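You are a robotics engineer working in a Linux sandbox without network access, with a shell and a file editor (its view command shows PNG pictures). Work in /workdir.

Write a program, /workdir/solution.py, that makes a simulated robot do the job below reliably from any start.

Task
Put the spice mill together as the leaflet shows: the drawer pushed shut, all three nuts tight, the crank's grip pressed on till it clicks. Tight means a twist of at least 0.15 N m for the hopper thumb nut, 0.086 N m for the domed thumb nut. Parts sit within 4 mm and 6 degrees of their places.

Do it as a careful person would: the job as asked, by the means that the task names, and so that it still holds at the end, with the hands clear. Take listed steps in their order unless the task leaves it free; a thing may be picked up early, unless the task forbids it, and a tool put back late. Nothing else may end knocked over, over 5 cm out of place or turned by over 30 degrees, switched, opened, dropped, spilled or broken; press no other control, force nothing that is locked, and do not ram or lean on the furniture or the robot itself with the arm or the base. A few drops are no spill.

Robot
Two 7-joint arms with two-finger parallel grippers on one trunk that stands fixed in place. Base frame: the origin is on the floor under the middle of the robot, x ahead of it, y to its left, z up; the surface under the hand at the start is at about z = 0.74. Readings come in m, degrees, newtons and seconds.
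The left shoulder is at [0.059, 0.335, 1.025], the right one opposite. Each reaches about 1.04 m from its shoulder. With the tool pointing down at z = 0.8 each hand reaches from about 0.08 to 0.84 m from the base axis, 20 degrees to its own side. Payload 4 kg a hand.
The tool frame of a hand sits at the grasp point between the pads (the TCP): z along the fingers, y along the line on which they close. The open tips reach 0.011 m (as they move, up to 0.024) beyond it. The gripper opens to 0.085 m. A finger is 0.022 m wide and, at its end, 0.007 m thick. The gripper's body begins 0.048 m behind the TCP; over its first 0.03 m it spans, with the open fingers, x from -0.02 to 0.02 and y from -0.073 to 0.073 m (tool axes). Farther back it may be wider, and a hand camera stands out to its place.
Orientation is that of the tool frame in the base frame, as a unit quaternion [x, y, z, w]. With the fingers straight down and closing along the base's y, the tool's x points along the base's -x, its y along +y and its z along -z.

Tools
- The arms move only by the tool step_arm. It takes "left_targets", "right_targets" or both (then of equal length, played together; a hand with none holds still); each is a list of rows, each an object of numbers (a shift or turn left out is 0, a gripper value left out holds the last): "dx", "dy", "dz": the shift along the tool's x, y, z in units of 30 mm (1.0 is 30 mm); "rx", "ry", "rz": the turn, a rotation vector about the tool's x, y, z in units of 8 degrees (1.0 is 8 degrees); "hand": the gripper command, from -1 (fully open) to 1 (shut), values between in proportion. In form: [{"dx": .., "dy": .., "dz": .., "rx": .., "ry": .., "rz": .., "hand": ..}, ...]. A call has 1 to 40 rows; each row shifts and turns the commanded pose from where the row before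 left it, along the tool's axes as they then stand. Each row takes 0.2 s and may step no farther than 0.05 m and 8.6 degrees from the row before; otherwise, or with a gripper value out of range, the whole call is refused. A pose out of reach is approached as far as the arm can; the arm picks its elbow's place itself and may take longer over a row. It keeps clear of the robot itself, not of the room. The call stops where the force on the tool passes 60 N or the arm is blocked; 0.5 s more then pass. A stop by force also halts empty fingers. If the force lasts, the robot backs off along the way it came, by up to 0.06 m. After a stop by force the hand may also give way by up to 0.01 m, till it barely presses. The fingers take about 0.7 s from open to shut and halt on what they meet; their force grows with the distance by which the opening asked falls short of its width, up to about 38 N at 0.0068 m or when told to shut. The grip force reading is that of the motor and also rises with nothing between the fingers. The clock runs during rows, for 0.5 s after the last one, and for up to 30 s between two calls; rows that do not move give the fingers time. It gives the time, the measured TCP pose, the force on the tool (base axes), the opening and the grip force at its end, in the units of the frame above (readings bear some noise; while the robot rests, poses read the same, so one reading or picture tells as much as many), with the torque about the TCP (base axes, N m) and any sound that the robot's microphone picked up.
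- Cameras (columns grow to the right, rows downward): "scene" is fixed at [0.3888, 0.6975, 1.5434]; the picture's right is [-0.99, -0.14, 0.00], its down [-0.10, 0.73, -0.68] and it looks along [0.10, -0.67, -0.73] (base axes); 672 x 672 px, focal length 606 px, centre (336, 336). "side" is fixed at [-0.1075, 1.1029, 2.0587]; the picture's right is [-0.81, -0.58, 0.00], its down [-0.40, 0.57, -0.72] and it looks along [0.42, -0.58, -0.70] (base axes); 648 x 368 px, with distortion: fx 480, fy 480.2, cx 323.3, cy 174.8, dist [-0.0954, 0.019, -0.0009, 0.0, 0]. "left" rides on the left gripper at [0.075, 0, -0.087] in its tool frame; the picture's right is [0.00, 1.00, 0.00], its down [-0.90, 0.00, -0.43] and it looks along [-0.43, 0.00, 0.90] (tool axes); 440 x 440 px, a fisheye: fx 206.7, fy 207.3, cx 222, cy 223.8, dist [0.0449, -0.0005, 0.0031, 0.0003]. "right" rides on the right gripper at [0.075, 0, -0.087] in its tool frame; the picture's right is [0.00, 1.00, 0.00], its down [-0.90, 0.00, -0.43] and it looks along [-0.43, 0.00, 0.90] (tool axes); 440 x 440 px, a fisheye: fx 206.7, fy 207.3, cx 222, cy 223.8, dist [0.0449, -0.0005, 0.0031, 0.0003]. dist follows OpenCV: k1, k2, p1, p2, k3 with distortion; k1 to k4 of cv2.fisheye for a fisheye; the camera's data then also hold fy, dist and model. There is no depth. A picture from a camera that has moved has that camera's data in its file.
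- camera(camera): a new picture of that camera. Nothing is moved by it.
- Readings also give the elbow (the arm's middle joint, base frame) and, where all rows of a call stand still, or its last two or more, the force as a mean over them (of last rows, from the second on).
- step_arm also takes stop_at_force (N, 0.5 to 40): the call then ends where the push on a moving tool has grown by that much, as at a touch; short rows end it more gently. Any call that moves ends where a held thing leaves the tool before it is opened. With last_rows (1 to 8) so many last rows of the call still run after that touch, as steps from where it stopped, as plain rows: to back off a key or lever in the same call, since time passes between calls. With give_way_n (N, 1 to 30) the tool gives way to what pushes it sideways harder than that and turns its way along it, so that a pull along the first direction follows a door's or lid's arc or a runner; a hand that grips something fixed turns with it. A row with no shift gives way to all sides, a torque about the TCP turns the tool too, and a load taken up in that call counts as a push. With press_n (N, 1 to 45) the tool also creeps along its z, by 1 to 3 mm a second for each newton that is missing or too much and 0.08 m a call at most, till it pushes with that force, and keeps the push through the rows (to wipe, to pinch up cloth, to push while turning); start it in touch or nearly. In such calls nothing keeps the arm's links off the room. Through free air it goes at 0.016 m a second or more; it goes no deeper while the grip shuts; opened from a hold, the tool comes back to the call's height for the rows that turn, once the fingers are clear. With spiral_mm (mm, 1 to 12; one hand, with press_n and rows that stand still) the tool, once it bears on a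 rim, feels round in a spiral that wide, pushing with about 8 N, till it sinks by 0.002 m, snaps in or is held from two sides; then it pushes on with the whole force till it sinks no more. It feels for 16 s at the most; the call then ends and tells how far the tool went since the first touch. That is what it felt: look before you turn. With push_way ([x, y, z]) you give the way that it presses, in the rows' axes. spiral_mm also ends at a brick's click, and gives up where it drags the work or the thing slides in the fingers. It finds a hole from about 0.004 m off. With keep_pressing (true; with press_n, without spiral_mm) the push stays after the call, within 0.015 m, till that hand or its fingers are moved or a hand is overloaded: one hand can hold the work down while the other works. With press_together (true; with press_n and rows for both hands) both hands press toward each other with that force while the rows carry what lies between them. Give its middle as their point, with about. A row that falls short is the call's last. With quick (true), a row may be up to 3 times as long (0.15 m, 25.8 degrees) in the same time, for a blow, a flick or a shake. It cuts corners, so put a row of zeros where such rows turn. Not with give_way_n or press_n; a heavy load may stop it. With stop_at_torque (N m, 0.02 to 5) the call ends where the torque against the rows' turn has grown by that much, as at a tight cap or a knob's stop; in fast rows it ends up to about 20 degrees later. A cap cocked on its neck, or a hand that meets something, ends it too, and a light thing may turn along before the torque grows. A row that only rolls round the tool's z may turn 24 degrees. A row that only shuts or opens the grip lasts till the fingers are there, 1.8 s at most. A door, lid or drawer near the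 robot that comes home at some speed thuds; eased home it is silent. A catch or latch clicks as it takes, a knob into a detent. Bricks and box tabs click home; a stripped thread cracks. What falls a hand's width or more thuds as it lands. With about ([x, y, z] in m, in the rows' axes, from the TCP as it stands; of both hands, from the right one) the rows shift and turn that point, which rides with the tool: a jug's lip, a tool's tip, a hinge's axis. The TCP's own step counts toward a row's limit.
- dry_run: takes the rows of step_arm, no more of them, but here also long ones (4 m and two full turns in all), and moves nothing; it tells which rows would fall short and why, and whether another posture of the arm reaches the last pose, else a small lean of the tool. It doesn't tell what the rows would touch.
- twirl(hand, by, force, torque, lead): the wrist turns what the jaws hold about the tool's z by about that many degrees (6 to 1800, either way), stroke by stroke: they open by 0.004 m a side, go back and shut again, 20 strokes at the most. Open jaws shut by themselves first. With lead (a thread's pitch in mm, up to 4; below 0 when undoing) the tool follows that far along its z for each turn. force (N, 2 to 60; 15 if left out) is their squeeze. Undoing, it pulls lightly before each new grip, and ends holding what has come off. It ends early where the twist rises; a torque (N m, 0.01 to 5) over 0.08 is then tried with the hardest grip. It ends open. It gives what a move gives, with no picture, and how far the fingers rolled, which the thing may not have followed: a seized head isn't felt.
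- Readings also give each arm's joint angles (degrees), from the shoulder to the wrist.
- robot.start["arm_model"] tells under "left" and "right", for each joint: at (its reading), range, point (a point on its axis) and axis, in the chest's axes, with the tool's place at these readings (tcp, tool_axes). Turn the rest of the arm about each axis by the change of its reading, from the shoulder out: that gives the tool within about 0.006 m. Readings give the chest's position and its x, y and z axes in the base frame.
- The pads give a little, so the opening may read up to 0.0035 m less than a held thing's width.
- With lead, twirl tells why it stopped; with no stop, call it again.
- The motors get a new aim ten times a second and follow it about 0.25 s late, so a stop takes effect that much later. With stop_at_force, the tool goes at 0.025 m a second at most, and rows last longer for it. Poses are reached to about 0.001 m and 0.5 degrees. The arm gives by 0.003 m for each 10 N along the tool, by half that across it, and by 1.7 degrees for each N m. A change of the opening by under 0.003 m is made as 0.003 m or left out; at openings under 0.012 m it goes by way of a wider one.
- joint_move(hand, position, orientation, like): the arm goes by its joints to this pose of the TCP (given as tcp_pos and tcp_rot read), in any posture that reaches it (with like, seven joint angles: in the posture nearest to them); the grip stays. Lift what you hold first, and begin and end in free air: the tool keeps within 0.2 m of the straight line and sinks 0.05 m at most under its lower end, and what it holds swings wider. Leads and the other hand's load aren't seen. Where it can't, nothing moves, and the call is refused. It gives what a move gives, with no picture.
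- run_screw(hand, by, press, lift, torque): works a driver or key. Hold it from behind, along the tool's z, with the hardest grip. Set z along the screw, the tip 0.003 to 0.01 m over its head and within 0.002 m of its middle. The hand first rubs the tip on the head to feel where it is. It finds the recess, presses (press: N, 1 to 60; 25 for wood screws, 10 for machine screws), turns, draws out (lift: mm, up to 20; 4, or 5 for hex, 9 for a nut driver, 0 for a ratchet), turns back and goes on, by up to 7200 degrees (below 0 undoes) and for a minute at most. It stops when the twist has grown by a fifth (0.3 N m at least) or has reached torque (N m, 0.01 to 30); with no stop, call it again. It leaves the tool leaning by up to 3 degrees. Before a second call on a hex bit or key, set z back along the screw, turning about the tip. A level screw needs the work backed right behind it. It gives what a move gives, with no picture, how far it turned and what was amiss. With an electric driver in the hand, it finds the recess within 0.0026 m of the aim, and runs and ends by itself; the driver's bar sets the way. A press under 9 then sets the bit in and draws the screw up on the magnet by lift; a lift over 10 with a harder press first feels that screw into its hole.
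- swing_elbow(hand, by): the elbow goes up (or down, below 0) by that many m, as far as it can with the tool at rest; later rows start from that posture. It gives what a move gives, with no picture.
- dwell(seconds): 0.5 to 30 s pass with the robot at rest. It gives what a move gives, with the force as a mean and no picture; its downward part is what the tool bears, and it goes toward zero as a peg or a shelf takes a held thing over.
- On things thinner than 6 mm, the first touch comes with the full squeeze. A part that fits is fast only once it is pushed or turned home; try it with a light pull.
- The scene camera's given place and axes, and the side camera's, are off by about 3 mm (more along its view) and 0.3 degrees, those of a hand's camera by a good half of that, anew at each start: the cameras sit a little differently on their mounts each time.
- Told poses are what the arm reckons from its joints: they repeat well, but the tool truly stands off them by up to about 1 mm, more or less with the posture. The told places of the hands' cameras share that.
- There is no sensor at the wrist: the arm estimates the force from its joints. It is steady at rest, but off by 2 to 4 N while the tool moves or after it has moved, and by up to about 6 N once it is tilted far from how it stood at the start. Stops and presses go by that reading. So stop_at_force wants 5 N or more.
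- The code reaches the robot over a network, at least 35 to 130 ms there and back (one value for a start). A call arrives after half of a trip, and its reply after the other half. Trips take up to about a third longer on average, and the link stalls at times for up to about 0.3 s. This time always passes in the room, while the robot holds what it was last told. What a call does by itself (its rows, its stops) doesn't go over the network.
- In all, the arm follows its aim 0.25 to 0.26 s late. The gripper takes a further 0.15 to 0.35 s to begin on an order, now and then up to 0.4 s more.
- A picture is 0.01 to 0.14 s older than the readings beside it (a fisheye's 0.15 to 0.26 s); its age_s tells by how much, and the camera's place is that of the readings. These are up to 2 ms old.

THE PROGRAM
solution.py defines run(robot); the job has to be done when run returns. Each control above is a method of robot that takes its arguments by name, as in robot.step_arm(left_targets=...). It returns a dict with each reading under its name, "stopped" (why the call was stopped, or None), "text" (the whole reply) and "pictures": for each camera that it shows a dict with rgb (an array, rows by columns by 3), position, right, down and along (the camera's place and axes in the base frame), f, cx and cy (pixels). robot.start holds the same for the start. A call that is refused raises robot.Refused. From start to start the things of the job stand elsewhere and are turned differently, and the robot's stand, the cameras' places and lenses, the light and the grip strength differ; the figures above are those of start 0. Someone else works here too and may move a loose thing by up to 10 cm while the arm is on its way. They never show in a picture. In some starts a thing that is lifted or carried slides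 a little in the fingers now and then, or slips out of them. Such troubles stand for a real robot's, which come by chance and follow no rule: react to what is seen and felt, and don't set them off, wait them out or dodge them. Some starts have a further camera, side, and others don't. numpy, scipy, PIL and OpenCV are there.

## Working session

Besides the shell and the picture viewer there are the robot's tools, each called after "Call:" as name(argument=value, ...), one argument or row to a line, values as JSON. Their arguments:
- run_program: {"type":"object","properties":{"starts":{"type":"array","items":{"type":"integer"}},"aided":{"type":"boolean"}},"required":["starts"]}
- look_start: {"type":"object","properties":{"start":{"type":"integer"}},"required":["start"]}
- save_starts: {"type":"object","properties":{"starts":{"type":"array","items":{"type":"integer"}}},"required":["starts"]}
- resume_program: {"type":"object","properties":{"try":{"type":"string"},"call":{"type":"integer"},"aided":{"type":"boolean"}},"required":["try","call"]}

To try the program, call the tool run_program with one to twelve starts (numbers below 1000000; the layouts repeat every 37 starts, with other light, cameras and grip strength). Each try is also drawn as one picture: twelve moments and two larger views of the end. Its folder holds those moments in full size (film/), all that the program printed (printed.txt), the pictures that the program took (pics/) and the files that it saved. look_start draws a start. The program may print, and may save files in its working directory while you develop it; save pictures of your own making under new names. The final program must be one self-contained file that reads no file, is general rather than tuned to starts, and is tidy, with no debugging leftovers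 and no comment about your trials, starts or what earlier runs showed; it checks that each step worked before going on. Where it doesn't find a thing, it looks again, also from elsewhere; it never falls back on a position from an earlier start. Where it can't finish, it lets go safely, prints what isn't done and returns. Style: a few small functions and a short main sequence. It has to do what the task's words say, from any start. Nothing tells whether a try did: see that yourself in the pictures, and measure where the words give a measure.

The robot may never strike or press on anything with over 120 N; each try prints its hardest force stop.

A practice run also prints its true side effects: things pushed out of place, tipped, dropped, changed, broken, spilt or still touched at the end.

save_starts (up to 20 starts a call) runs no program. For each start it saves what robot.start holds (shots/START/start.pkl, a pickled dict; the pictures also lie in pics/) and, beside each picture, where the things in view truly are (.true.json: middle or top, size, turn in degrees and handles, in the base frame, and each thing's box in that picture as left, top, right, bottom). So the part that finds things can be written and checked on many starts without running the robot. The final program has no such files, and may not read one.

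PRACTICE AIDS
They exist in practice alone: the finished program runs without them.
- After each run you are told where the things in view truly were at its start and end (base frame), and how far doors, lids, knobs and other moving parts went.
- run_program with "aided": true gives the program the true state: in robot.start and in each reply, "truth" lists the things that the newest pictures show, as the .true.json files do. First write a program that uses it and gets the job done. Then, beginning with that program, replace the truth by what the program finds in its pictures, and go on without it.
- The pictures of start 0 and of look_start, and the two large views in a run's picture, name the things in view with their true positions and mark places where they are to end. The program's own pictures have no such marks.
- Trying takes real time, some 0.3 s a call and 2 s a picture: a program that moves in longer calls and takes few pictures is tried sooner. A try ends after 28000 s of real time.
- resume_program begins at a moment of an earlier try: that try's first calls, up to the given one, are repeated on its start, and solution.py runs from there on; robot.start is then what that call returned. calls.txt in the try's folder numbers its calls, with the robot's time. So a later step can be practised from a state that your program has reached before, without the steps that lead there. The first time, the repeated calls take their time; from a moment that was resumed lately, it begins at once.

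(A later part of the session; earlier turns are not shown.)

```bash
cd /workdir; cat src/f_search.py src/g_plan.py
```

```text
# ---------------------------------------------------------------- finding things in pictures

ENOUGH_CREDIT = 0.46


def find_sheet(thing, guesses, views, span, step):
    """Finds the board or the leaflet within span of one of the guesses."""
    offsets, scored = grid(*[np.arange(-span, span + 1, step)] * 2), []
    for pose in guesses:
        scores = scan(thing.shape, pose, views, offsets)
        scored.append((scores.max(), shift(*offsets[scores.argmax()]) @ pose))
    scored.sort(key=lambda item: -item[0])
    poses = [fit(thing.shape, pose, views, [8, 8, 0.01, 0.01, 0.01, 2]) for _, pose in scored[:10]]
    thing.pose = max(poses, key=lambda pose: support(thing.shape, pose, views)[0])


def find_board(bench, views):
    middles = grid(np.arange(420, 750, 90), np.arange(-100, 300, 90)) + TABLE_TOP * Z
    find_sheet(bench.board, [shift(*p) @ turn(Z, yaw) for p in middles for yaw in range(-12, 13, 2)], views, 42, 7)


def find_leaflet(bench, views):
    guesses = [bench.board.pose @ shift(*p) @ turn(Z, yaw) @ turn(Y, 36)
               for p in grid((215, 275), range(-210, 160, 60)) for yaw in range(-14, 15, 2)]
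    find_sheet(bench.leaflet, guesses, views, 30, 5)


def colour_cast(bench, views):
    """The tint in which the views show the grey board."""
    points = apply(bench.board.pose, grid(range(-150, 151, 20), range(-280, 281, 20)) + 12 * Z)
    return np.median(np.concatenate([view.tints(points) for view in views]), 0)


def likeness(thing, tint):
    return np.exp(-np.sum(((tint - thing.tint) / (0.17, 0.25 + thing.tint[1] / 5)) ** 4, -1))


def likely_spots(bench, thing, views):
    """Where the views agree on the thing's colour or, for a grey thing, on a knot of edges; the best first."""
    xs, ys = np.arange(-260, 300, 4), np.arange(-500, 470, 4)
    points = apply(bench.board.pose, grid(xs, ys))
    points[:, 2] = np.minimum(bench.ground(points), BOARD_TOP) + thing.core[2]
    hiders = [(other.shape, other.pose) for other in bench.standing(thing) if other.radius > 30]
    total, count = 0, 0
    for view in views:
        index = view.index(view.project(points))
        sign = likeness(thing, view.tint) * (5 * view.knots if thing.radius < 30 else 1)
        weight = view.sees(points, hiders) * unit(view.eye - points)[:, 2] ** 2
        total, count = total + weight * np.log(sign[index] + 0.05), count + weight
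    signs = np.exp((total - 0.6) / (count + 0.2)) * (apply(inv(bench.leaflet.pose), points - thing.core)[:, 0] < 5)
    signs *= np.abs(points[:, 1]) < 500
    for other in bench.standing(thing):
        signs *= np.linalg.norm(points - apply(other.pose, other.core), axis=1) > 1.2 * other.radius
    signs *= bench.obstacles(thing, bench.board, bench.leaflet)[1].query(points, distance_upper_bound=20)[0] > 8
    signs = cv2.GaussianBlur(signs.reshape(len(xs), -1), (0, 0), thing.radius ** 1.3 / 20)
    peaks = np.flatnonzero((signs == ndimage.maximum_filter(signs, thing.radius // 2)) & (signs > 0.06))
    return points[peaks[np.argsort(-signs.flat[peaks])]][:7 if thing.tint is GREY else 4]


def ways_to_lie(bench, thing, spot):
    """The poses that the thing may have with its core at spot, also tipped over the board's edge."""
    local = apply(inv(bench.board.pose), spot)[:2]
    axis = np.argmax(np.abs(local) - (165, 300))
    hinge = np.cross(Z, bench.board.pose[:3, axis]) * np.sign(local[axis])
    at_edge = abs(abs(local[axis]) - (165, 300)[axis]) < thing.radius + 12
    step = np.clip(350 / np.abs(thing.shape.high).max(), 6, 20)
    for tip, tilt in itertools.product(np.array([0, 0.5, 1])[:3 if at_edge else 1] * min(30, 800 / thing.radius), thing.tilts):
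        for yaw in np.arange(0, 360 if tilt % 180 else thing.period or 1, step):
            yield shift(*spot) @ turn(hinge, tip) @ turn(Z, yaw) @ turn(Y, tilt) @ shift(*-thing.core)


def nearest_views(bench, thing, spot, views, count=4):
    points = spot + grid(*[(-thing.radius, 0, thing.radius)] * 2)
    hiders = bench.hiders(thing, shift(*spot))
    worth = [view.sees(points, hiders).mean() / np.linalg.norm(view.eye - spot) for view in views]
    return [views[k] for k in np.argsort(worth)[::-1][:count] if worth[k] > 0.4 * max(worth)]


def credit(bench, thing, pose, views):
    """How well edges and colour bear out that the thing has this pose."""
    hiders, body = bench.hiders(thing, pose), apply(pose, 0.85 * thing.shape.skin[::7] + 0.15 * thing.shape.middle)
    tints = np.concatenate([view.tints(body, hiders) for view in views])
    return support(thing.shape, pose, views, hiders)[0] * likeness(thing, np.median(tints, 0)) if len(tints) else 0


def match(bench, thing, spot, views, tries=5):
    """The pose of the thing near spot that the views bear out best, with its credit."""
    views, scored = nearest_views(bench, thing, spot, views), []
    if not views:
        return 0, None
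    offsets = grid(*[np.linspace(-1, 1, 13 if thing.radius > 30 else 9) * (5 + thing.radius / 3)] * 2)
    for pose in ways_to_lie(bench, thing, spot):
        points = apply(pose, thing.shape.edges[::len(thing.shape.edges) // 80 + 1, 0])
        offsets[:, 2] = np.max(bench.ground(points + offsets[:, None], -1.5) - points[:, 2], 1)
        scores = scan(thing.shape, pose, views[:3], offsets)
        scored.append((scores.max(), shift(*offsets[scores.argmax()]) @ pose))
    scored.sort(key=lambda item: -item[0])
    starts = [pose for _, pose in scored[:tries]]
    return best_fit(bench, thing, starts + [starts[0] @ turn(X, 1.5)], views, (3, 3, 2, 2, 1.5, 1.5))


def best_fit(bench, thing, starts, views, reaches):
    """The best of the fits from these starts, with its credit. What stands level on its foot or head stays level."""
    fits = []
    for pose in starts:
        level = abs(wrap(tilt_of(pose), 180)) < 1
        slack = [4, 4, 0.01, 0.01, 0.01, 4 if thing.period else 0.01] if level else [4, 4, 0.7, 2, 2, 5]
        pose = fit(thing.shape, pose, views, slack, bench.hiders(thing, pose), reaches)
        fits.append((credit(bench, thing, pose, views) + 0.04 * level, pose))
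    return max(fits, key=lambda item: item[0])


def confirm(bench, thing, views):
    """Refines the pose of a thing that should be about where it was; tells whether it is there."""
    offsets = grid(*[np.arange(-24, 25, 2)] * 2)
    shifted = shift(*offsets[scan(thing.shape, thing.pose, views, offsets).argmax()]) @ thing.pose
    score, pose = best_fit(bench, thing, [thing.pose, shifted], views, (5, 4, 3, 2, 2, 1.5))
    bench.put(thing, pose if score > ENOUGH_CREDIT else None)
    return thing.pose is not None


def search(bench, thing, views):
    """Looks for a thing all over the table."""
    found = [match(bench, thing, spot, views) for spot in likely_spots(bench, thing, views)]
    score, pose = max(found, key=lambda item: item[0], default=(0, None))
    if thing is bench.case and pose is not None:
        score, pose = best_fit(bench, thing, [pose, pose @ turn(Z, 90)], nearest_views(bench, thing, pose[:3, 3], views), (3, 2, 1.5))
    bench.put(thing, pose if score > ENOUGH_CREDIT else None)


# ---------------------------------------------------------------- planning

SPARE_OPENING = 14


def effort(arm, thing, tool, without=()):
    """How awkward it is for the arm to take or leave the thing with its hand at tool; inf where it cannot."""
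    bench = arm.bench
    if not arm.chain.spans(tool) or not arm.chain.spans(shift(z=50) @ tool) or bench.headroom(tool, thing.width) < 0.7:
        return np.inf
    points = bench.obstacles(thing, bench.board, *bench.riders(thing), *without)[0]
    gap = min(hand_gap(shift(z=height) @ tool, thing.width + SPARE_OPENING, points) for height in (0, 25, 50))
    joints = arm.chain.solve(tool) if gap > 2.5 else None
    if joints is None or arm.chain.solve(shift(z=50) @ tool) is None:
        return np.inf
    return (joints[6] / 100) ** 2 + (joints[4] / 80) ** 2 + 12 / min(gap, 15) + max(0, 30 - joints[3]) / 15


def easiest(arm, thing, poses, hold, without=()):
    return min(((effort(arm, thing, pose @ hold, without), pose) for pose in poses), key=lambda item: item[0])


def plan_mounting(arms, thing, goals):
    """The arm, hold, pose (one that looks the same) and goal for taking an upright thing straight to a goal."""
    bench, plans = arms[0].bench, []
    for arm, hold in itertools.product(arms, thing.top_holds()):
        first, pose = easiest(arm, thing, thing.alike(thing.pose), hold)
        second, goal = easiest(arm, thing, goals, hold, [bench.case, *bench.riders(bench.case)])
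        blind = thing.name == "drawer" and hold[1, 0] > 0
        plans.append((first + 2 * second + 4 * blind, arm, hold, pose, goal))
    cost, *plan = min(plans, key=lambda item: item[0])
    return plan if cost < np.inf else None


def in_the_way(site, points, margin=0):
    """Which points lie where the case stands, and which where the drawer is brought up to it."""
    x, y, _ = apply(inv(site), points).T
    return np.maximum(abs(x), abs(y)) < 76 + margin, (abs(x) < 60 + margin) & (y < -60) & (y > -215 - margin)


def free_spots(arms, thing):
    """Places on the board to set a thing down; first those that are roomy, near and in reach of both arms."""
    bench = arms[0].bench
    spots = apply(bench.board.pose, grid(range(-140, 141, 14), range(-275, 276, 14)) + 12 * Z)
    free = bench.obstacles(thing, bench.board)[1].query(spots + 10 * Z)[0] - thing.radius
    edge = cloud(((bench.board.shape, tuple(bench.board.pose.ravel())),))[1].query(spots)[0] - thing.radius
    stretch = np.max([arm.chain.stretch(spots + (WRIST + 60) * Z) for arm in arms], 0)
    cost = (np.maximum(0, stretch - 660) / 25 + np.maximum(0, 60 - free) / 10 + np.maximum(0, 30 - edge) / 10
            + np.linalg.norm(spots - thing.pose[:3, 3], axis=1) / 300)
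    usable = (free > 15) & (edge > 10)
    if bench.site is not None:
        usable &= ~np.any(in_the_way(bench.site, spots, thing.radius + 10), 0)
    return spots[usable][np.argsort(cost[usable])]


def resting_place(arm, thing, hold, tilt, spots):
    """A pose at this tilt, on the first of the spots that suits, in which the arm can leave the thing; or None."""
    bench = arm.bench
    for spot in spots:
        poses = [bench.resting(thing, shift(*spot) @ turn(Z, yaw) @ turn(Y, tilt) @ shift(*-thing.shape.middle))
                 for yaw in range(0, 360, 20)]
        poses = [pose for pose in poses if arm.chain.spans(pose @ hold) and bench.room(thing, pose) > 10
                 and (bench.site is None or not np.any(in_the_way(bench.site, apply(pose, thing.shape.skin))))]
        cost, pose = easiest(arm, thing, poses, hold) if poses else (np.inf, None)
        if cost < np.inf:
            return pose
    return None


def plan_move(arms, thing):
    """The arm, hold, pose and goal for taking a thing to a free spot: upright if that can be done, else on its side."""
    bench, spots, holds = arms[0].bench, free_spots(arms, thing), list(thing.all_holds())
    for tilt in thing.tilts[:2]:
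        rest, options = bench.resting(thing, bench.board.pose @ turn(Y, tilt)), []
        for hold, length in holds:
            leaning = 180 - tilt_of(rest @ hold)
            if leaning < 62 and bench.headroom(rest @ hold, thing.width) > 0.7:
                for pose in thing.alike(thing.pose):
                    tool = pose @ hold
                    if tilt_of(tool) > 118 and abs(tool[2, 1]) < (0.15 if tilt_of(thing.pose) > 40 else 0.5):
                        options.append(((leaning / 30) ** 2 + ((180 - tilt_of(tool)) / 30) ** 2 + 30 / length, hold, pose))
        plans = []
        for (cost, hold, pose), arm in itertools.product(sorted(options, key=lambda item: item[0]), arms):
            cost += effort(arm, thing, pose @ hold)
            if cost < np.inf:
                plans.append((cost, arm, hold, pose))
            if len(plans) == 60:
                break
        for some, count in ((spots[:12:4], 20), (spots[12::8], 8)):
            for _, arm, hold, pose in sorted(plans, key=lambda item: item[0])[:count]:
                goal = resting_place(arm, thing, hold, tilt, some)
                if goal is not None:
                    return arm, hold, pose, goal
    raise Trouble(f"there is no way to take hold of the {thing.name}")


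def plan_site(arms):
    """Where the case is to stand so that the hands reach it and the drawer can go in; and the parts in the way."""
    bench = arms[0].bench
    case, drawer, options = bench.case, bench.things["drawer"], []
    skins = {thing: apply(thing.pose, thing.shape.skin[::5]) for thing in bench.standing(case)}
    skins[bench.board] = skins[bench.board][skins[bench.board][:, 2] > BOARD_TOP + 1]
    marks = np.array([[0, 0, 190], [STUD, STUD, 130], [-STUD, -STUD, 130], [0, -185, 100]]) + WRIST * Z
    for site in [case.pose] + [bench.board.pose @ shift(x, y, 12) @ turn(Z, yaw) for x, y, _ in
                               grid(range(-90, 91, 15), range(-210, 211, 15)) for yaw in range(0, 360, 15)]:
        stretch = np.array([arm.chain.stretch(apply(site, marks)) for arm in arms])
        reached, moved = (stretch > 330) & (stretch < 715), site is not case.pose
        if not reached.any(0).all() or np.any(np.abs(apply(inv(bench.board.pose), site[:3, 3])[:2]) > (115, 250)):
            continue
        blockers = []
        for thing, skin in skins.items():
            under, before = in_the_way(site, skin, 40 * (thing is bench.leaflet))
            if (under.any() and (moved or thing is bench.leaflet)) or (before.any() and thing is not drawer):
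                blockers.append(thing)
        if bench.board not in blockers and bench.leaflet not in blockers:
            cost = sum(1 + thing.radius / 40 for thing in blockers) + (~reached).sum(0) @ [2.5, 0.2, 0.2, 0.3]
            cost += moved * (1.5 + np.linalg.norm(site[:3, 3] - case.pose[:3, 3]) / 200 + abs(rotvec(site @ inv(case.pose))[2]) / 300)
            options.append((cost + max(0, stretch[:, 0].max() - 660) / 100, site, blockers))
    for _, site, blockers in sorted(options, key=lambda item: item[0]):
        if site is case.pose or plan_mounting(arms, case, [site]):
            return site, blockers
    raise Trouble("there is no room for the case")
```

```bash
cd /workdir; cat b tools/build.py tools/harness.py exp/common.py exp/s2.py; cat tools/detect.py tools/dev.py tools/sv.py
```

```text
#!/bin/bash
cd /workdir; cat exp/common.py exp/$1.py > /tmp/tail.py; python3 tools/build.py /tmp/tail.py $2
"""usage: build.py [tail.py] [ckpt.pkl]  -> writes solution.py"""
import sys,glob,base64
src=''.join(open(f).read() for f in sorted(glob.glob('/workdir/src/?_*.py')))
if len(sys.argv)>1:
    src+=open('/workdir/tools/harness.py').read()
    src+='\nCKPT=%r\n'%(base64.b64encode(open(sys.argv[2],'rb').read()) if len(sys.argv)>2 else None)
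    src+=open(sys.argv[1]).read()
open('/workdir/solution.py','w').write(src); compile(src,'s','exec'); print(len(src.splitlines()),'lines')


# ================================================================ practice harness
import sys, pickle, base64, time, traceback
np.set_printoptions(precision=1, suppress=True, linewidth=200)
NAMES = {'case': 'mill case', 'drawer': 'mill drawer', 'ring': 'grinding ring', 'spindle': 'mill spindle', 'hopper': 'hopper',
         'crank': 'mill crank', 'first nut': 'hopper thumb nut', 'second nut': 'hopper thumb nut', 'domed nut': 'domed thumb nut',
         'grip': 'crank grip', 'board': 'grey work board', 'leaflet': 'leaflet'}
class Proxy:
    def __init__(s, robot):
        s._r, s.n, s.start, s.Refused, s.t = robot, 0, dict(robot.start), robot.Refused, 0
        s.truth = robot.start.get('truth'); s.calls = open('calllog.txt', 'w', buffering=1)
    def __getattr__(s, k):
        f = getattr(s._r, k)
        def call(**kw):
            s.n += 1
            try: r = f(**kw)
            except s.Refused as e:
                s.calls.write(f'{s.n} {k} REFUSED {e}\n'); raise
            s.t = r.get('time', s.t); s.last = r
            if r.get('truth'): s.truth = r['truth']
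            h = kw.get('hand') or kw.get('camera') or ('left' if 'left_targets' in kw else 'right')
            o = {a: (len(b) if isinstance(b, list) and a.endswith('targets') else b) for a, b in kw.items() if a not in ('position', 'orientation', 'like')}
            if k == 'dry_run': s.calls.write(f'{s.n} dry {r["text"][:200]!r}\n')
            elif h + '_tcp_pos' in r:
                s.calls.write(f'{s.n} {s.t} {k} {o} p={np.array(r[h+"_tcp_pos"])*1000} w={r[h+"_grip_width"]*1000:.1f} F={r[h+"_ft_force"]} T={r[h+"_wrist_torque"]} j={np.round(r[h+"_joint angles"]).astype(int)} {r["stopped"] or ""} {[(a, r[a]) for a in r if not a.startswith(("left_", "right_", "chest", "text", "pictures", "truth", "time", "stopped", "left j", "right j"))] or ""}\n')
            return r
        return call
_look = Arm.look
VIEWS = []
def look(self):
    v = _look(self); p = self.robot.last['pictures'][self.name]; v.n = self.robot.n
    ok, jpg = cv2.imencode('.png', p['rgb'])
    pickle.dump(dict(pic={k: x for k, x in p.items() if k != 'rgb'}, png=jpg, tool=v.tool, mount=self.mount, opening=self.opening, hand=self.name,
                     poses={k: t.pose for k, t in self.bench.things.items()}, held=self.held and self.held.name, in_hand=self.in_hand, truth=self.robot.last.get('truth')),
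                open(f'v{v.n:04d}.pkl', 'wb'))
    return v
Arm.look = look
def P(pose):
    return 'None' if pose is None else f'{pose[:3,3]} yaw {heading(pose[:3,0]):.1f} tilt {tilt_of(pose):.1f}' + (f' to {heading(pose[:3,2]):.0f}' if tilt_of(pose) > 0.3 else '')
def say(*a): print(f'[{ROBOT.n} {ROBOT.t:.0f}s]', *a, flush=True)
def ckpt(bench, arms, tag):
    d = dict(n=ROBOT.n, start={k: ROBOT.start[k] for k in ('arm_model', 'chest axes', 'chest position')},
             things={k: {a: b for a, b in vars(t).items() if a in ('pose', 'seat')} for k, t in bench.things.items()},
             arms={a.name: dict(aim=a.aim, mount=a.mount, held=a.held and a.held.name, in_hand=a.in_hand) for a in arms})
    pickle.dump(d, open(f'ck_{tag}.pkl', 'wb')); say('checkpoint', tag)
def truth_list():
    return [t for t in ROBOT.truth or [] if abs(t['centre'][1]) < 0.48]
def show_truth(bench, cam='scene', only=None):
    ROBOT.camera(camera=cam); T = truth_list()
    for k, t in bench.things.items():
        if t.pose is not None and k not in ('board', 'leaflet') and (only or k == 'case' or t.seat is not None):
            c = apply(t.pose, t.shape.middle); m = [x for x in T if x['name'] == NAMES[k]]
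            if m:
                x = min(m, key=lambda x: np.linalg.norm(np.array(x['centre']) * 1000 - c))
                print('    truth', k, np.array(x['centre']) * 1000, x['yaw'], x['tilt'], 'belief-truth', c - np.array(x['centre']) * 1000)
def seed_from_truth(bench):
    T = truth_list()
    for k, t in bench.things.items():
        m = [x for x in T if x['name'] == NAMES[k]]; m = m[1:] if k == 'second nut' else m
        if not m: print('no truth for', k); continue
        x = m[0]; c = np.array(x['centre']) * 1000
        if k == 'board': t.pose = shift(c[0], c[1], 740) @ turn(Z, x['yaw'] + 90)
        elif k == 'leaflet': t.pose = shift(c[0], c[1], 740) @ turn(Z, x['yaw'] + 90) @ shift(-96) @ turn(Y, 36)
        else: t.pose = shift(*c) @ turn(Z, x['yaw']) @ turn(X, x['tilt']) @ shift(*-t.shape.middle)
def begin(robot):
    global ROBOT
    sys.stdout = open('log.txt', 'w', buffering=1)
    ROBOT = Proxy(robot); bench = Bench()
    d = CKPT and pickle.loads(base64.b64decode(CKPT))
    if d: ROBOT.start.update(d['start']); ROBOT.n = d['n']
    arms = [Arm(ROBOT, n, bench) for n in ('left', 'right')]
    if d:
        for k, v in d['things'].items(): vars(bench.things[k]).update(v)
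        for a in arms:
            vars(a).update(d['arms'][a.name]); a.held = a.held and bench.things[a.held]
    return bench, arms

def holds(thing):
    spins = range(0, 360, 15) if thing.period == 0 or thing.name == "case" else (0, 180)
    return [shift(side * thing.offset[0], thing.offset[1], thing.tips + tip_reach(thing.width)) @ turn(Z, spin) @ DOWN
            for spin in spins for side in ((1, -1) if thing.offset[0] else (1,))]
def refine(bench, thing, views, z=0.3, reaches=(6, 5, 4, 3, 2, 2, 1.5)):
    old = thing.pose
    pose = fit(thing.shape, thing.pose, views, [4, 4, z, .01, .01, 3 if thing.period else .01], bench.hiders(thing, thing.pose), reaches)
    bench.put(thing, pose)
    say('refine', thing.name, P(pose), 'moved', pose[:3, 3] - old[:3, 3], 'support %.2f %d' % support(thing.shape, pose, views, bench.hiders(thing, pose)))
def refit(arm, v, slack=(1, .3, .3, .3, 1, .3)):
    thing = arm.held; old = arm.in_hand
    pose = fit(thing.shape, v.tool @ old, [v], slack, arm.bench.hiders(thing, v.tool), (3, 2, 2, 1.5), v.tool[:3, :3])
    arm.in_hand = inv(v.tool) @ pose; thing.pose = pose
    say('in hand', thing.name, arm.in_hand[:3, 3] - old[:3, 3], rotvec(arm.in_hand @ inv(old)), 'support %.2f %d' % support(thing.shape, pose, [v]))
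def park(arm):
    arm.go(shift(330, 430 * arm.side, 1000) @ turn(Z, -150 + 20 * arm.side) @ DOWN, 30)
def choose(arm, thing, goal, cands=None, extra=0):
    best = None
    for h in cands or holds(thing):
        js = [arm.chain.solve(p @ h) for p in (thing.pose, goal)]
        if any(j is None for j in js): continue
        c = min(arm.bench.clearance(p @ h, thing.width + 14, without=(thing, arm.bench.case)) for p in (shift(z=10) @ thing.pose, shift(z=10) @ goal))
        score = min(c, 10) - 0.02 * max(abs(j[6]) for j in js)
        if best is None or score > best[0]: best = score, h, c, js
    say('choose', thing.name, best and (round(best[2], 1), [j.round() for j in best[3]]))
    return best[1]
def pick(arm, thing, hold):
    bench = arm.bench
    arm.set_fingers(thing.width + 14)
    arm.go(shift(z=50) @ thing.pose @ hold)
    refine(bench, thing, [arm.look()])
    arm.line(shift(z=20) @ thing.pose @ hold)
    refine(bench, thing, [arm.look()])
    goal = thing.pose @ hold
    arm.line(goal, 5, stop_at_force=6); arm.settle(goal); arm.set_fingers(0)
    say('gripped', arm.opening, arm.reply[arm.name + '_gripper_force'])
    arm.held, arm.in_hand = thing, inv(arm.pose) @ thing.pose
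    arm.in_hand[1, 3] = inv(hold)[1, 3]
    arm.rise(12, 4)
    refit(arm, arm.look())
def release(arm, seat=None):
    thing = arm.held; thing.pose = arm.pose @ arm.in_hand; arm.held = None; thing.seat = seat
    arm.set_fingers(thing.width + 10)
def force(arm): return arm.reply[arm.name + '_ft_force']
def rel(arm): return P(inv(arm.bench.case.pose) @ arm.pose @ arm.in_hand)
def lower(arm, seat, start, tag, below=2):
    bench, thing = arm.bench, arm.held; case = bench.case
    at = lambda dz: case.pose @ shift(z=dz) @ seat @ inv(arm.in_hand)
    arm.go(at(start + 5), 10)
    v = arm.look(); refit(arm, v); refine(bench, case, [v], .01)
    arm.settle(at(start + 2))
    v = arm.look(); refit(arm, v); refine(bench, case, [v], .01)
    arm.settle(at(start + 2)); say('above', rel(arm), force(arm))
    ckpt(bench, ARMS, tag + '_above')
    arm.line(at(-below), 3, stop_at_force=5); say('down', rel(arm), force(arm), arm.stopped)
    v = arm.look(); refit(arm, v); refine(bench, case, [v], .01); say('seen', rel(arm))
def txt(a): 
    return {k: v for k, v in a.reply.items() if not any(w in k for w in ('left', 'right', 'chest', 'text', 'pictures', 'truth'))}, a.reply[a.name + '_wrist_torque'], force(a)
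def tr(name, near, cam='right'):
    ROBOT.camera(camera=cam); m = [x for x in truth_list() if x['name'] == NAMES[name]]
    if not m: return None
    x = min(m, key=lambda x: np.linalg.norm(np.array(x['centre']) * 1000 - near[:3, 3])); return x['centre'], x['yaw'], x['tilt']
def best_pair(a, t, seats, want=0):
    def cost(o):
        js = [a.chain.solve(p @ o[1]) for p in (t.pose, a.bench.case.pose @ o[0])]
        return 1e9 if any(j is None for j in js) else abs(js[0][6]) + 3 * abs(js[1][6] - want)
    return min([(s, h) for s in seats for h in holds(t)[::1 if t.period else 2]], key=cost)
def zrel(a): return (inv(a.bench.case.pose) @ a.pose @ a.in_hand)[2, 3]
def side_hold(t, lean, k, bite): return shift(z=t.waist) @ turn(Y, -lean) @ turn(Z, k) @ DOWN @ shift(z=bite - tip_reach(t.width))
def grid(xs, ys): return np.array([(x, y, 0) for x in xs for y in ys], float)
def tour(arm, spots):
    views = []
    for spot in spots:
        goal = shift(*spot) @ turn(Z, 90 * arm.side) @ DOWN @ shift(-75)
        goal[1, 3] = np.clip(goal[1, 3], -430, 430)
        while arm.chain.solve(goal) is None: goal = shift(-15) @ goal
        arm.go(goal); views.append(arm.look())
    arm.go(shift(330, 430 * arm.side, 1020) @ turn(Z, 110 * arm.side) @ DOWN)
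    return views
def run(robot):
    global ARMS
    bench, arms = begin(robot); L, R = ARMS = arms; b = bench.board
    try:
        pickle.dump({k: robot.start.get(k) for k in ('arm_model', 'chest axes', 'chest position', 'truth')}, open('start_info.pkl', 'wb'))
        V = [a.look() for a in arms]
        for a in arms: a.settle(shift(330, 430 * a.side, 1020) @ turn(Z, 110 * a.side) @ DOWN, a.chain.solve(shift(330, 430 * a.side, 1020) @ turn(Z, 110 * a.side) @ DOWN))
        for a in arms: V += tour(a, [(540, 80 + 110 * a.side, 1050)])
        off = grid(np.arange(-42, 43, 7), np.arange(-42, 43, 7)); H = []
        for c in grid(np.arange(420, 750, 90), np.arange(-100, 300, 90)):
            for yaw in np.arange(-12, 13, 2):
                p = shift(*c[:2], 740) @ turn(Z, yaw); sc = scan(b.shape, p, V, off); k = sc.argmax(); H.append((sc[k], shift(*off[k]) @ p))
        H.sort(key=lambda h: -h[0]); F = [fit(b.shape, p, V, [8, 8, .01, .01, .01, 2]) for _, p in H[:8]]; S = [support(b.shape, p, V)[0] for p in F]
        b.pose = F[np.argmax(S)]; say(P(b.pose), np.round(100 * np.array(S)))
        for a in arms: tour(a, apply(b.pose, [(x, y * a.side - 10, 165) for x, y in ((-85, 275), (125, 275), (125, 90), (-85, 90))]))
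    except Exception: traceback.print_exc(file=sys.stdout)
# runs the search on the saved surveys, fills gaps from the truth, and saves the poses for offline planning
import sys; sys.path.insert(0,'/workdir/tools')
from sv import *
B=Bench(); os.makedirs('/workdir/layouts',exist_ok=True)
for s in eval(sys.argv[1]):
    V=survey_views(s); TR=struth(s); seed(B,TR); true={k:t.pose for k,t in B.things.items()}
    for t in [B.case]+B.parts: t.pose=None
    for h in ('left','right'):
        W=[v for v in V if v.d['hand']==h]; c=colour_cast(B,W)
        for v in W: v.tint-=c
    for t in [B.case]+B.parts:
        search(B,t,V[2:]); bad=t.pose is None
        if not bad:
            c=apply(t.pose,t.shape.middle); x=min([x for x in TR if x['name']==NAMES[t.name]],key=lambda x:np.linalg.norm(np.array(x['centre'])*1000-c)); e=c-np.array(x['centre'])*1000
            bad=np.linalg.norm(e)>5 or abs(tilt_of(t.pose)-x['tilt'])>6 or t.period and abs(wrap(heading(t.pose[:3,0])-x['yaw'],180 if t is B.case else t.period))>4
            if t is B.case and abs(wrap(heading(t.pose[:3,0])-x['yaw']))>90: t.pose=t.pose@turn(Z,180)
            if bad: print(s,t.name,e.round(1),round(tilt_of(t.pose)),x['tilt'],flush=True)
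        if t.pose is None or bad and np.linalg.norm(e)>15:
            sc,p=match(B,t,apply(true[t.name],t.shape.middle),V); print(s,t.name,'missed',t.truth['centre'],t.truth['tilt'],'at truth %.2f'%sc,flush=True); t.pose=p if sc>0.45 else B.resting(t,true[t.name])
    pickle.dump(dict(poses={k:t.pose for k,t in B.things.items()},info=pickle.load(open(sdir(s)+'/start_info.pkl','rb'))),open(f'/workdir/layouts/{s%37}.pkl','wb'))
import sys,pickle,glob,os,time,json
sys.path.insert(0,'/workdir/tools')
from mont import mont
from truth import things
DBG=[]
for f in sorted(glob.glob('/workdir/src/?_*.py')): exec(compile(open(f).read(),f,'exec'))
np.set_printoptions(precision=2,suppress=True,linewidth=200)
def rundir(run): return run if run.startswith('/') else sorted(glob.glob(f'/workdir/runs/*{run}*'))[-1]
def vload(run,n,mount=None):
    d=pickle.load(open(n if isinstance(n,str) else f'{rundir(run)}/v{n:04d}.pkl','rb')); p=dict(d['pic'],rgb=cv2.imdecode(d['png'],1))
    v=View(p,d['tool']@(d['mount'] if mount is None else mount),d['tool'],d['opening']); v.raw=p['rgb']; v.d=d; return v
def vlist(run): return [int(os.path.basename(f)[1:5]) for f in sorted(glob.glob(rundir(run)+'/v0*.pkl')+glob.glob(rundir(run)+'/v1*.pkl'))]
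def overlay(v,items,half=None,size=480,gamma=0.7,centre=None,label=None):
    pts=[v.project(apply(p,v.edges(s,p,[(s2,p2) for s2,p2 in items if p2 is not p])[:,0])) for s,p in items]
    a=np.vstack(pts+[np.zeros((0,2))]); c=((a.min(0)+a.max(0))/2 if len(a) else np.array([220,220])) if centre is None else np.array(centre)
    half=half or ((a.max(0)-a.min(0)).max()/2+6 if len(a) else 220); z=size/2/half
    M=np.array([[-z,0,size/2+z*c[0]],[0,-z,size/2+z*c[1]]])
    im=cv2.warpAffine((255*(v.raw[:,:,::-1]/255.)**gamma).astype(np.uint8),M,(size,size),flags=cv2.INTER_CUBIC)
    for u in a@M[:,:2].T+M[:,2]: cv2.circle(im,(int(round(u[0]*8)),int(round(u[1]*8))),7,(0,0,255),-1,cv2.LINE_AA,3)
    if label is not None: cv2.putText(im,str(label),(4,16),0,0.5,(0,255,255),1)
    return im
def save(I,cols=3,out='/tmp/a.png'): mont(I,out=out,z=1,cols=cols,flip=False)
def rect(v,T,ur,vr,z=5,grid=10,gamma=0.6):
    a=np.arange(ur[0],ur[1],1/z); b=np.arange(vr[1],vr[0],-1/z)
    uv=v.project(apply(T,np.stack(np.broadcast_arrays(a[None],b[:,None],0),-1))).astype(np.float32)
    im=cv2.remap(v.raw[:,:,::-1].copy(),uv[...,0],uv[...,1],cv2.INTER_CUBIC)
    im=(255*(im/255.)**gamma).astype(np.uint8); g=im.copy()
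    for x in np.arange(np.ceil(ur[0]/grid),ur[1]/grid):
        i=int(round((x*grid-ur[0])*z)); cv2.line(g,(i,0),(i,len(b)),(255,255,0),1); cv2.putText(im,str(int(x*grid)),(i-8,10),0,0.35,(0,0,255),1)
    for x in np.arange(np.ceil(vr[0]/grid),vr[1]/grid):
        i=int(round((vr[1]-x*grid)*z)); cv2.line(g,(0,i),(len(a),i),(255,255,0),1); cv2.putText(im,str(int(x*grid)),(0,i+3),0,0.35,(0,0,255),1)
    return cv2.addWeighted(im,0.85,g,0.15,0)
def facing(v,p):
    d=v.eye-p; return shift(*p)@turn(Z,heading(d)+90)@turn(X,90)
def P(pose):
    return 'None' if pose is None else f'{pose[:3,3]} yaw {heading(pose[:3,0]):.1f} tilt {tilt_of(pose):.1f}' + (f' to {heading(pose[:3,2]):.0f}' if tilt_of(pose) > 0.3 else '')
import sys; sys.path.insert(0,'/workdir/tools')
from dev import *
def sdir(s): return sorted(glob.glob(f'/workdir/runs/02[3-9]_start{s}'))[-1]
STARTS=[s for s in range(37) if s!=27]
def survey_views(s, cal=True):
    d=sdir(s); V=[vload(d,n) for n in vlist(d)]
    for h in ('left','right'):
        W=[v for v in V if v.d['hand']==h]
        class A: mount=CAMERA_MOUNT
        if cal: Arm.calibrate(A(),W)
    return V
def struth(s):
    d=sdir(s); T=pickle.load(open(d+'/end_truth.pkl','rb')); T0=pickle.load(open(d+'/start_info.pkl','rb'))['truth']
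    for n in vlist(d): T0=T0+pickle.load(open(f'{d}/v{n:04d}.pkl','rb'))['truth']
    out=[t for t in T if abs(t['centre'][1])<0.5]
    for t in T0:
        if abs(t['centre'][1])<0.5 and not any(o['name']==t['name'] and np.linalg.norm(np.subtract(o['centre'],t['centre']))<0.03 for o in out): out.append(t)
    return out
def struth(s):
    d=sdir(s); T0=[]
    for n in vlist(d)[::-1]: T0=T0+pickle.load(open(f'{d}/v{n:04d}.pkl','rb'))['truth']
    T0+=pickle.load(open(d+'/start_info.pkl','rb'))['truth']; out=[]
    for t in T0:
        if abs(t['centre'][1])<0.5 and not any(o['name']==t['name'] and np.linalg.norm(np.subtract(o['centre'],t['centre']))<0.02 for o in out): out.append(t)
    return out
NAMES = {'case': 'mill case', 'drawer': 'mill drawer', 'ring': 'grinding ring', 'spindle': 'mill spindle', 'hopper': 'hopper',
         'crank': 'mill crank', 'first nut': 'hopper thumb nut', 'second nut': 'hopper thumb nut', 'domed nut': 'domed thumb nut',
         'grip': 'crank grip', 'board': 'grey work board', 'leaflet': 'leaflet'}
def seed(bench,T):
    for k, t in bench.things.items():
        m = [x for x in T if x['name'] == NAMES[k]]; m = m[1:] if k == 'second nut' else m
        x = m[0]; c = np.array(x['centre']) * 1000; t.truth=x
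        if k == 'board': t.pose = shift(c[0], c[1], 740) @ turn(Z, x['yaw'] + 90)
        elif k == 'leaflet': t.pose = shift(c[0], c[1], 740) @ turn(Z, x['yaw'] + 90) @ shift(-96) @ turn(Y, 36)
        else: t.pose = shift(*c) @ turn(Z, x['yaw']) @ turn(X, x['tilt']) @ shift(*-t.shape.middle)
```

```bash
cd /workdir; ls exp runs | head -100; cat /tmp/o0 /tmp/o1 | grep -v "^[0-9]* [a-z ]* \[" | tail -40; ps aux | grep detect | head
```

```text
exp:
common.py
e1.py
e10.py
e11.py
e12.py
e13.py
e2.py
e3.py
e4.py
e5.py
e6.py
e7.py
e8.py
e9.py
s1.py
s2.py

runs:
003_start24
004_start0
005_start0
006_start30
006_start35
007_start27
008_start27
009_start27
010_start27
011_start27
012_start27
013_start27
014_start27
015_start27
016_start27
017_start27
018_start27
019_start27
020_start27
021_start27
022_start27
023_start0
023_start1
023_start10
023_start11
023_start2
023_start3
023_start4
023_start5
023_start6
023_start7
023_start8
023_start9
024_start12
024_start13
024_start14
024_start15
024_start16
024_start17
024_start18
024_start19
024_start20
024_start21
024_start22
024_start23
025_start24
025_start25
025_start26
025_start28
025_start29
025_start30
025_start31
025_start32
025_start33
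025_start34
025_start35
025_start36
026_start37
026_start38
026_start39
026_start40
026_start41
026_start42
026_start43
026_start44
026_start45
026_start46
026_start47
026_start48
agent     4873  0.0  0.0   4320  2660 ?        S    15:11   0:00 grep detect
```

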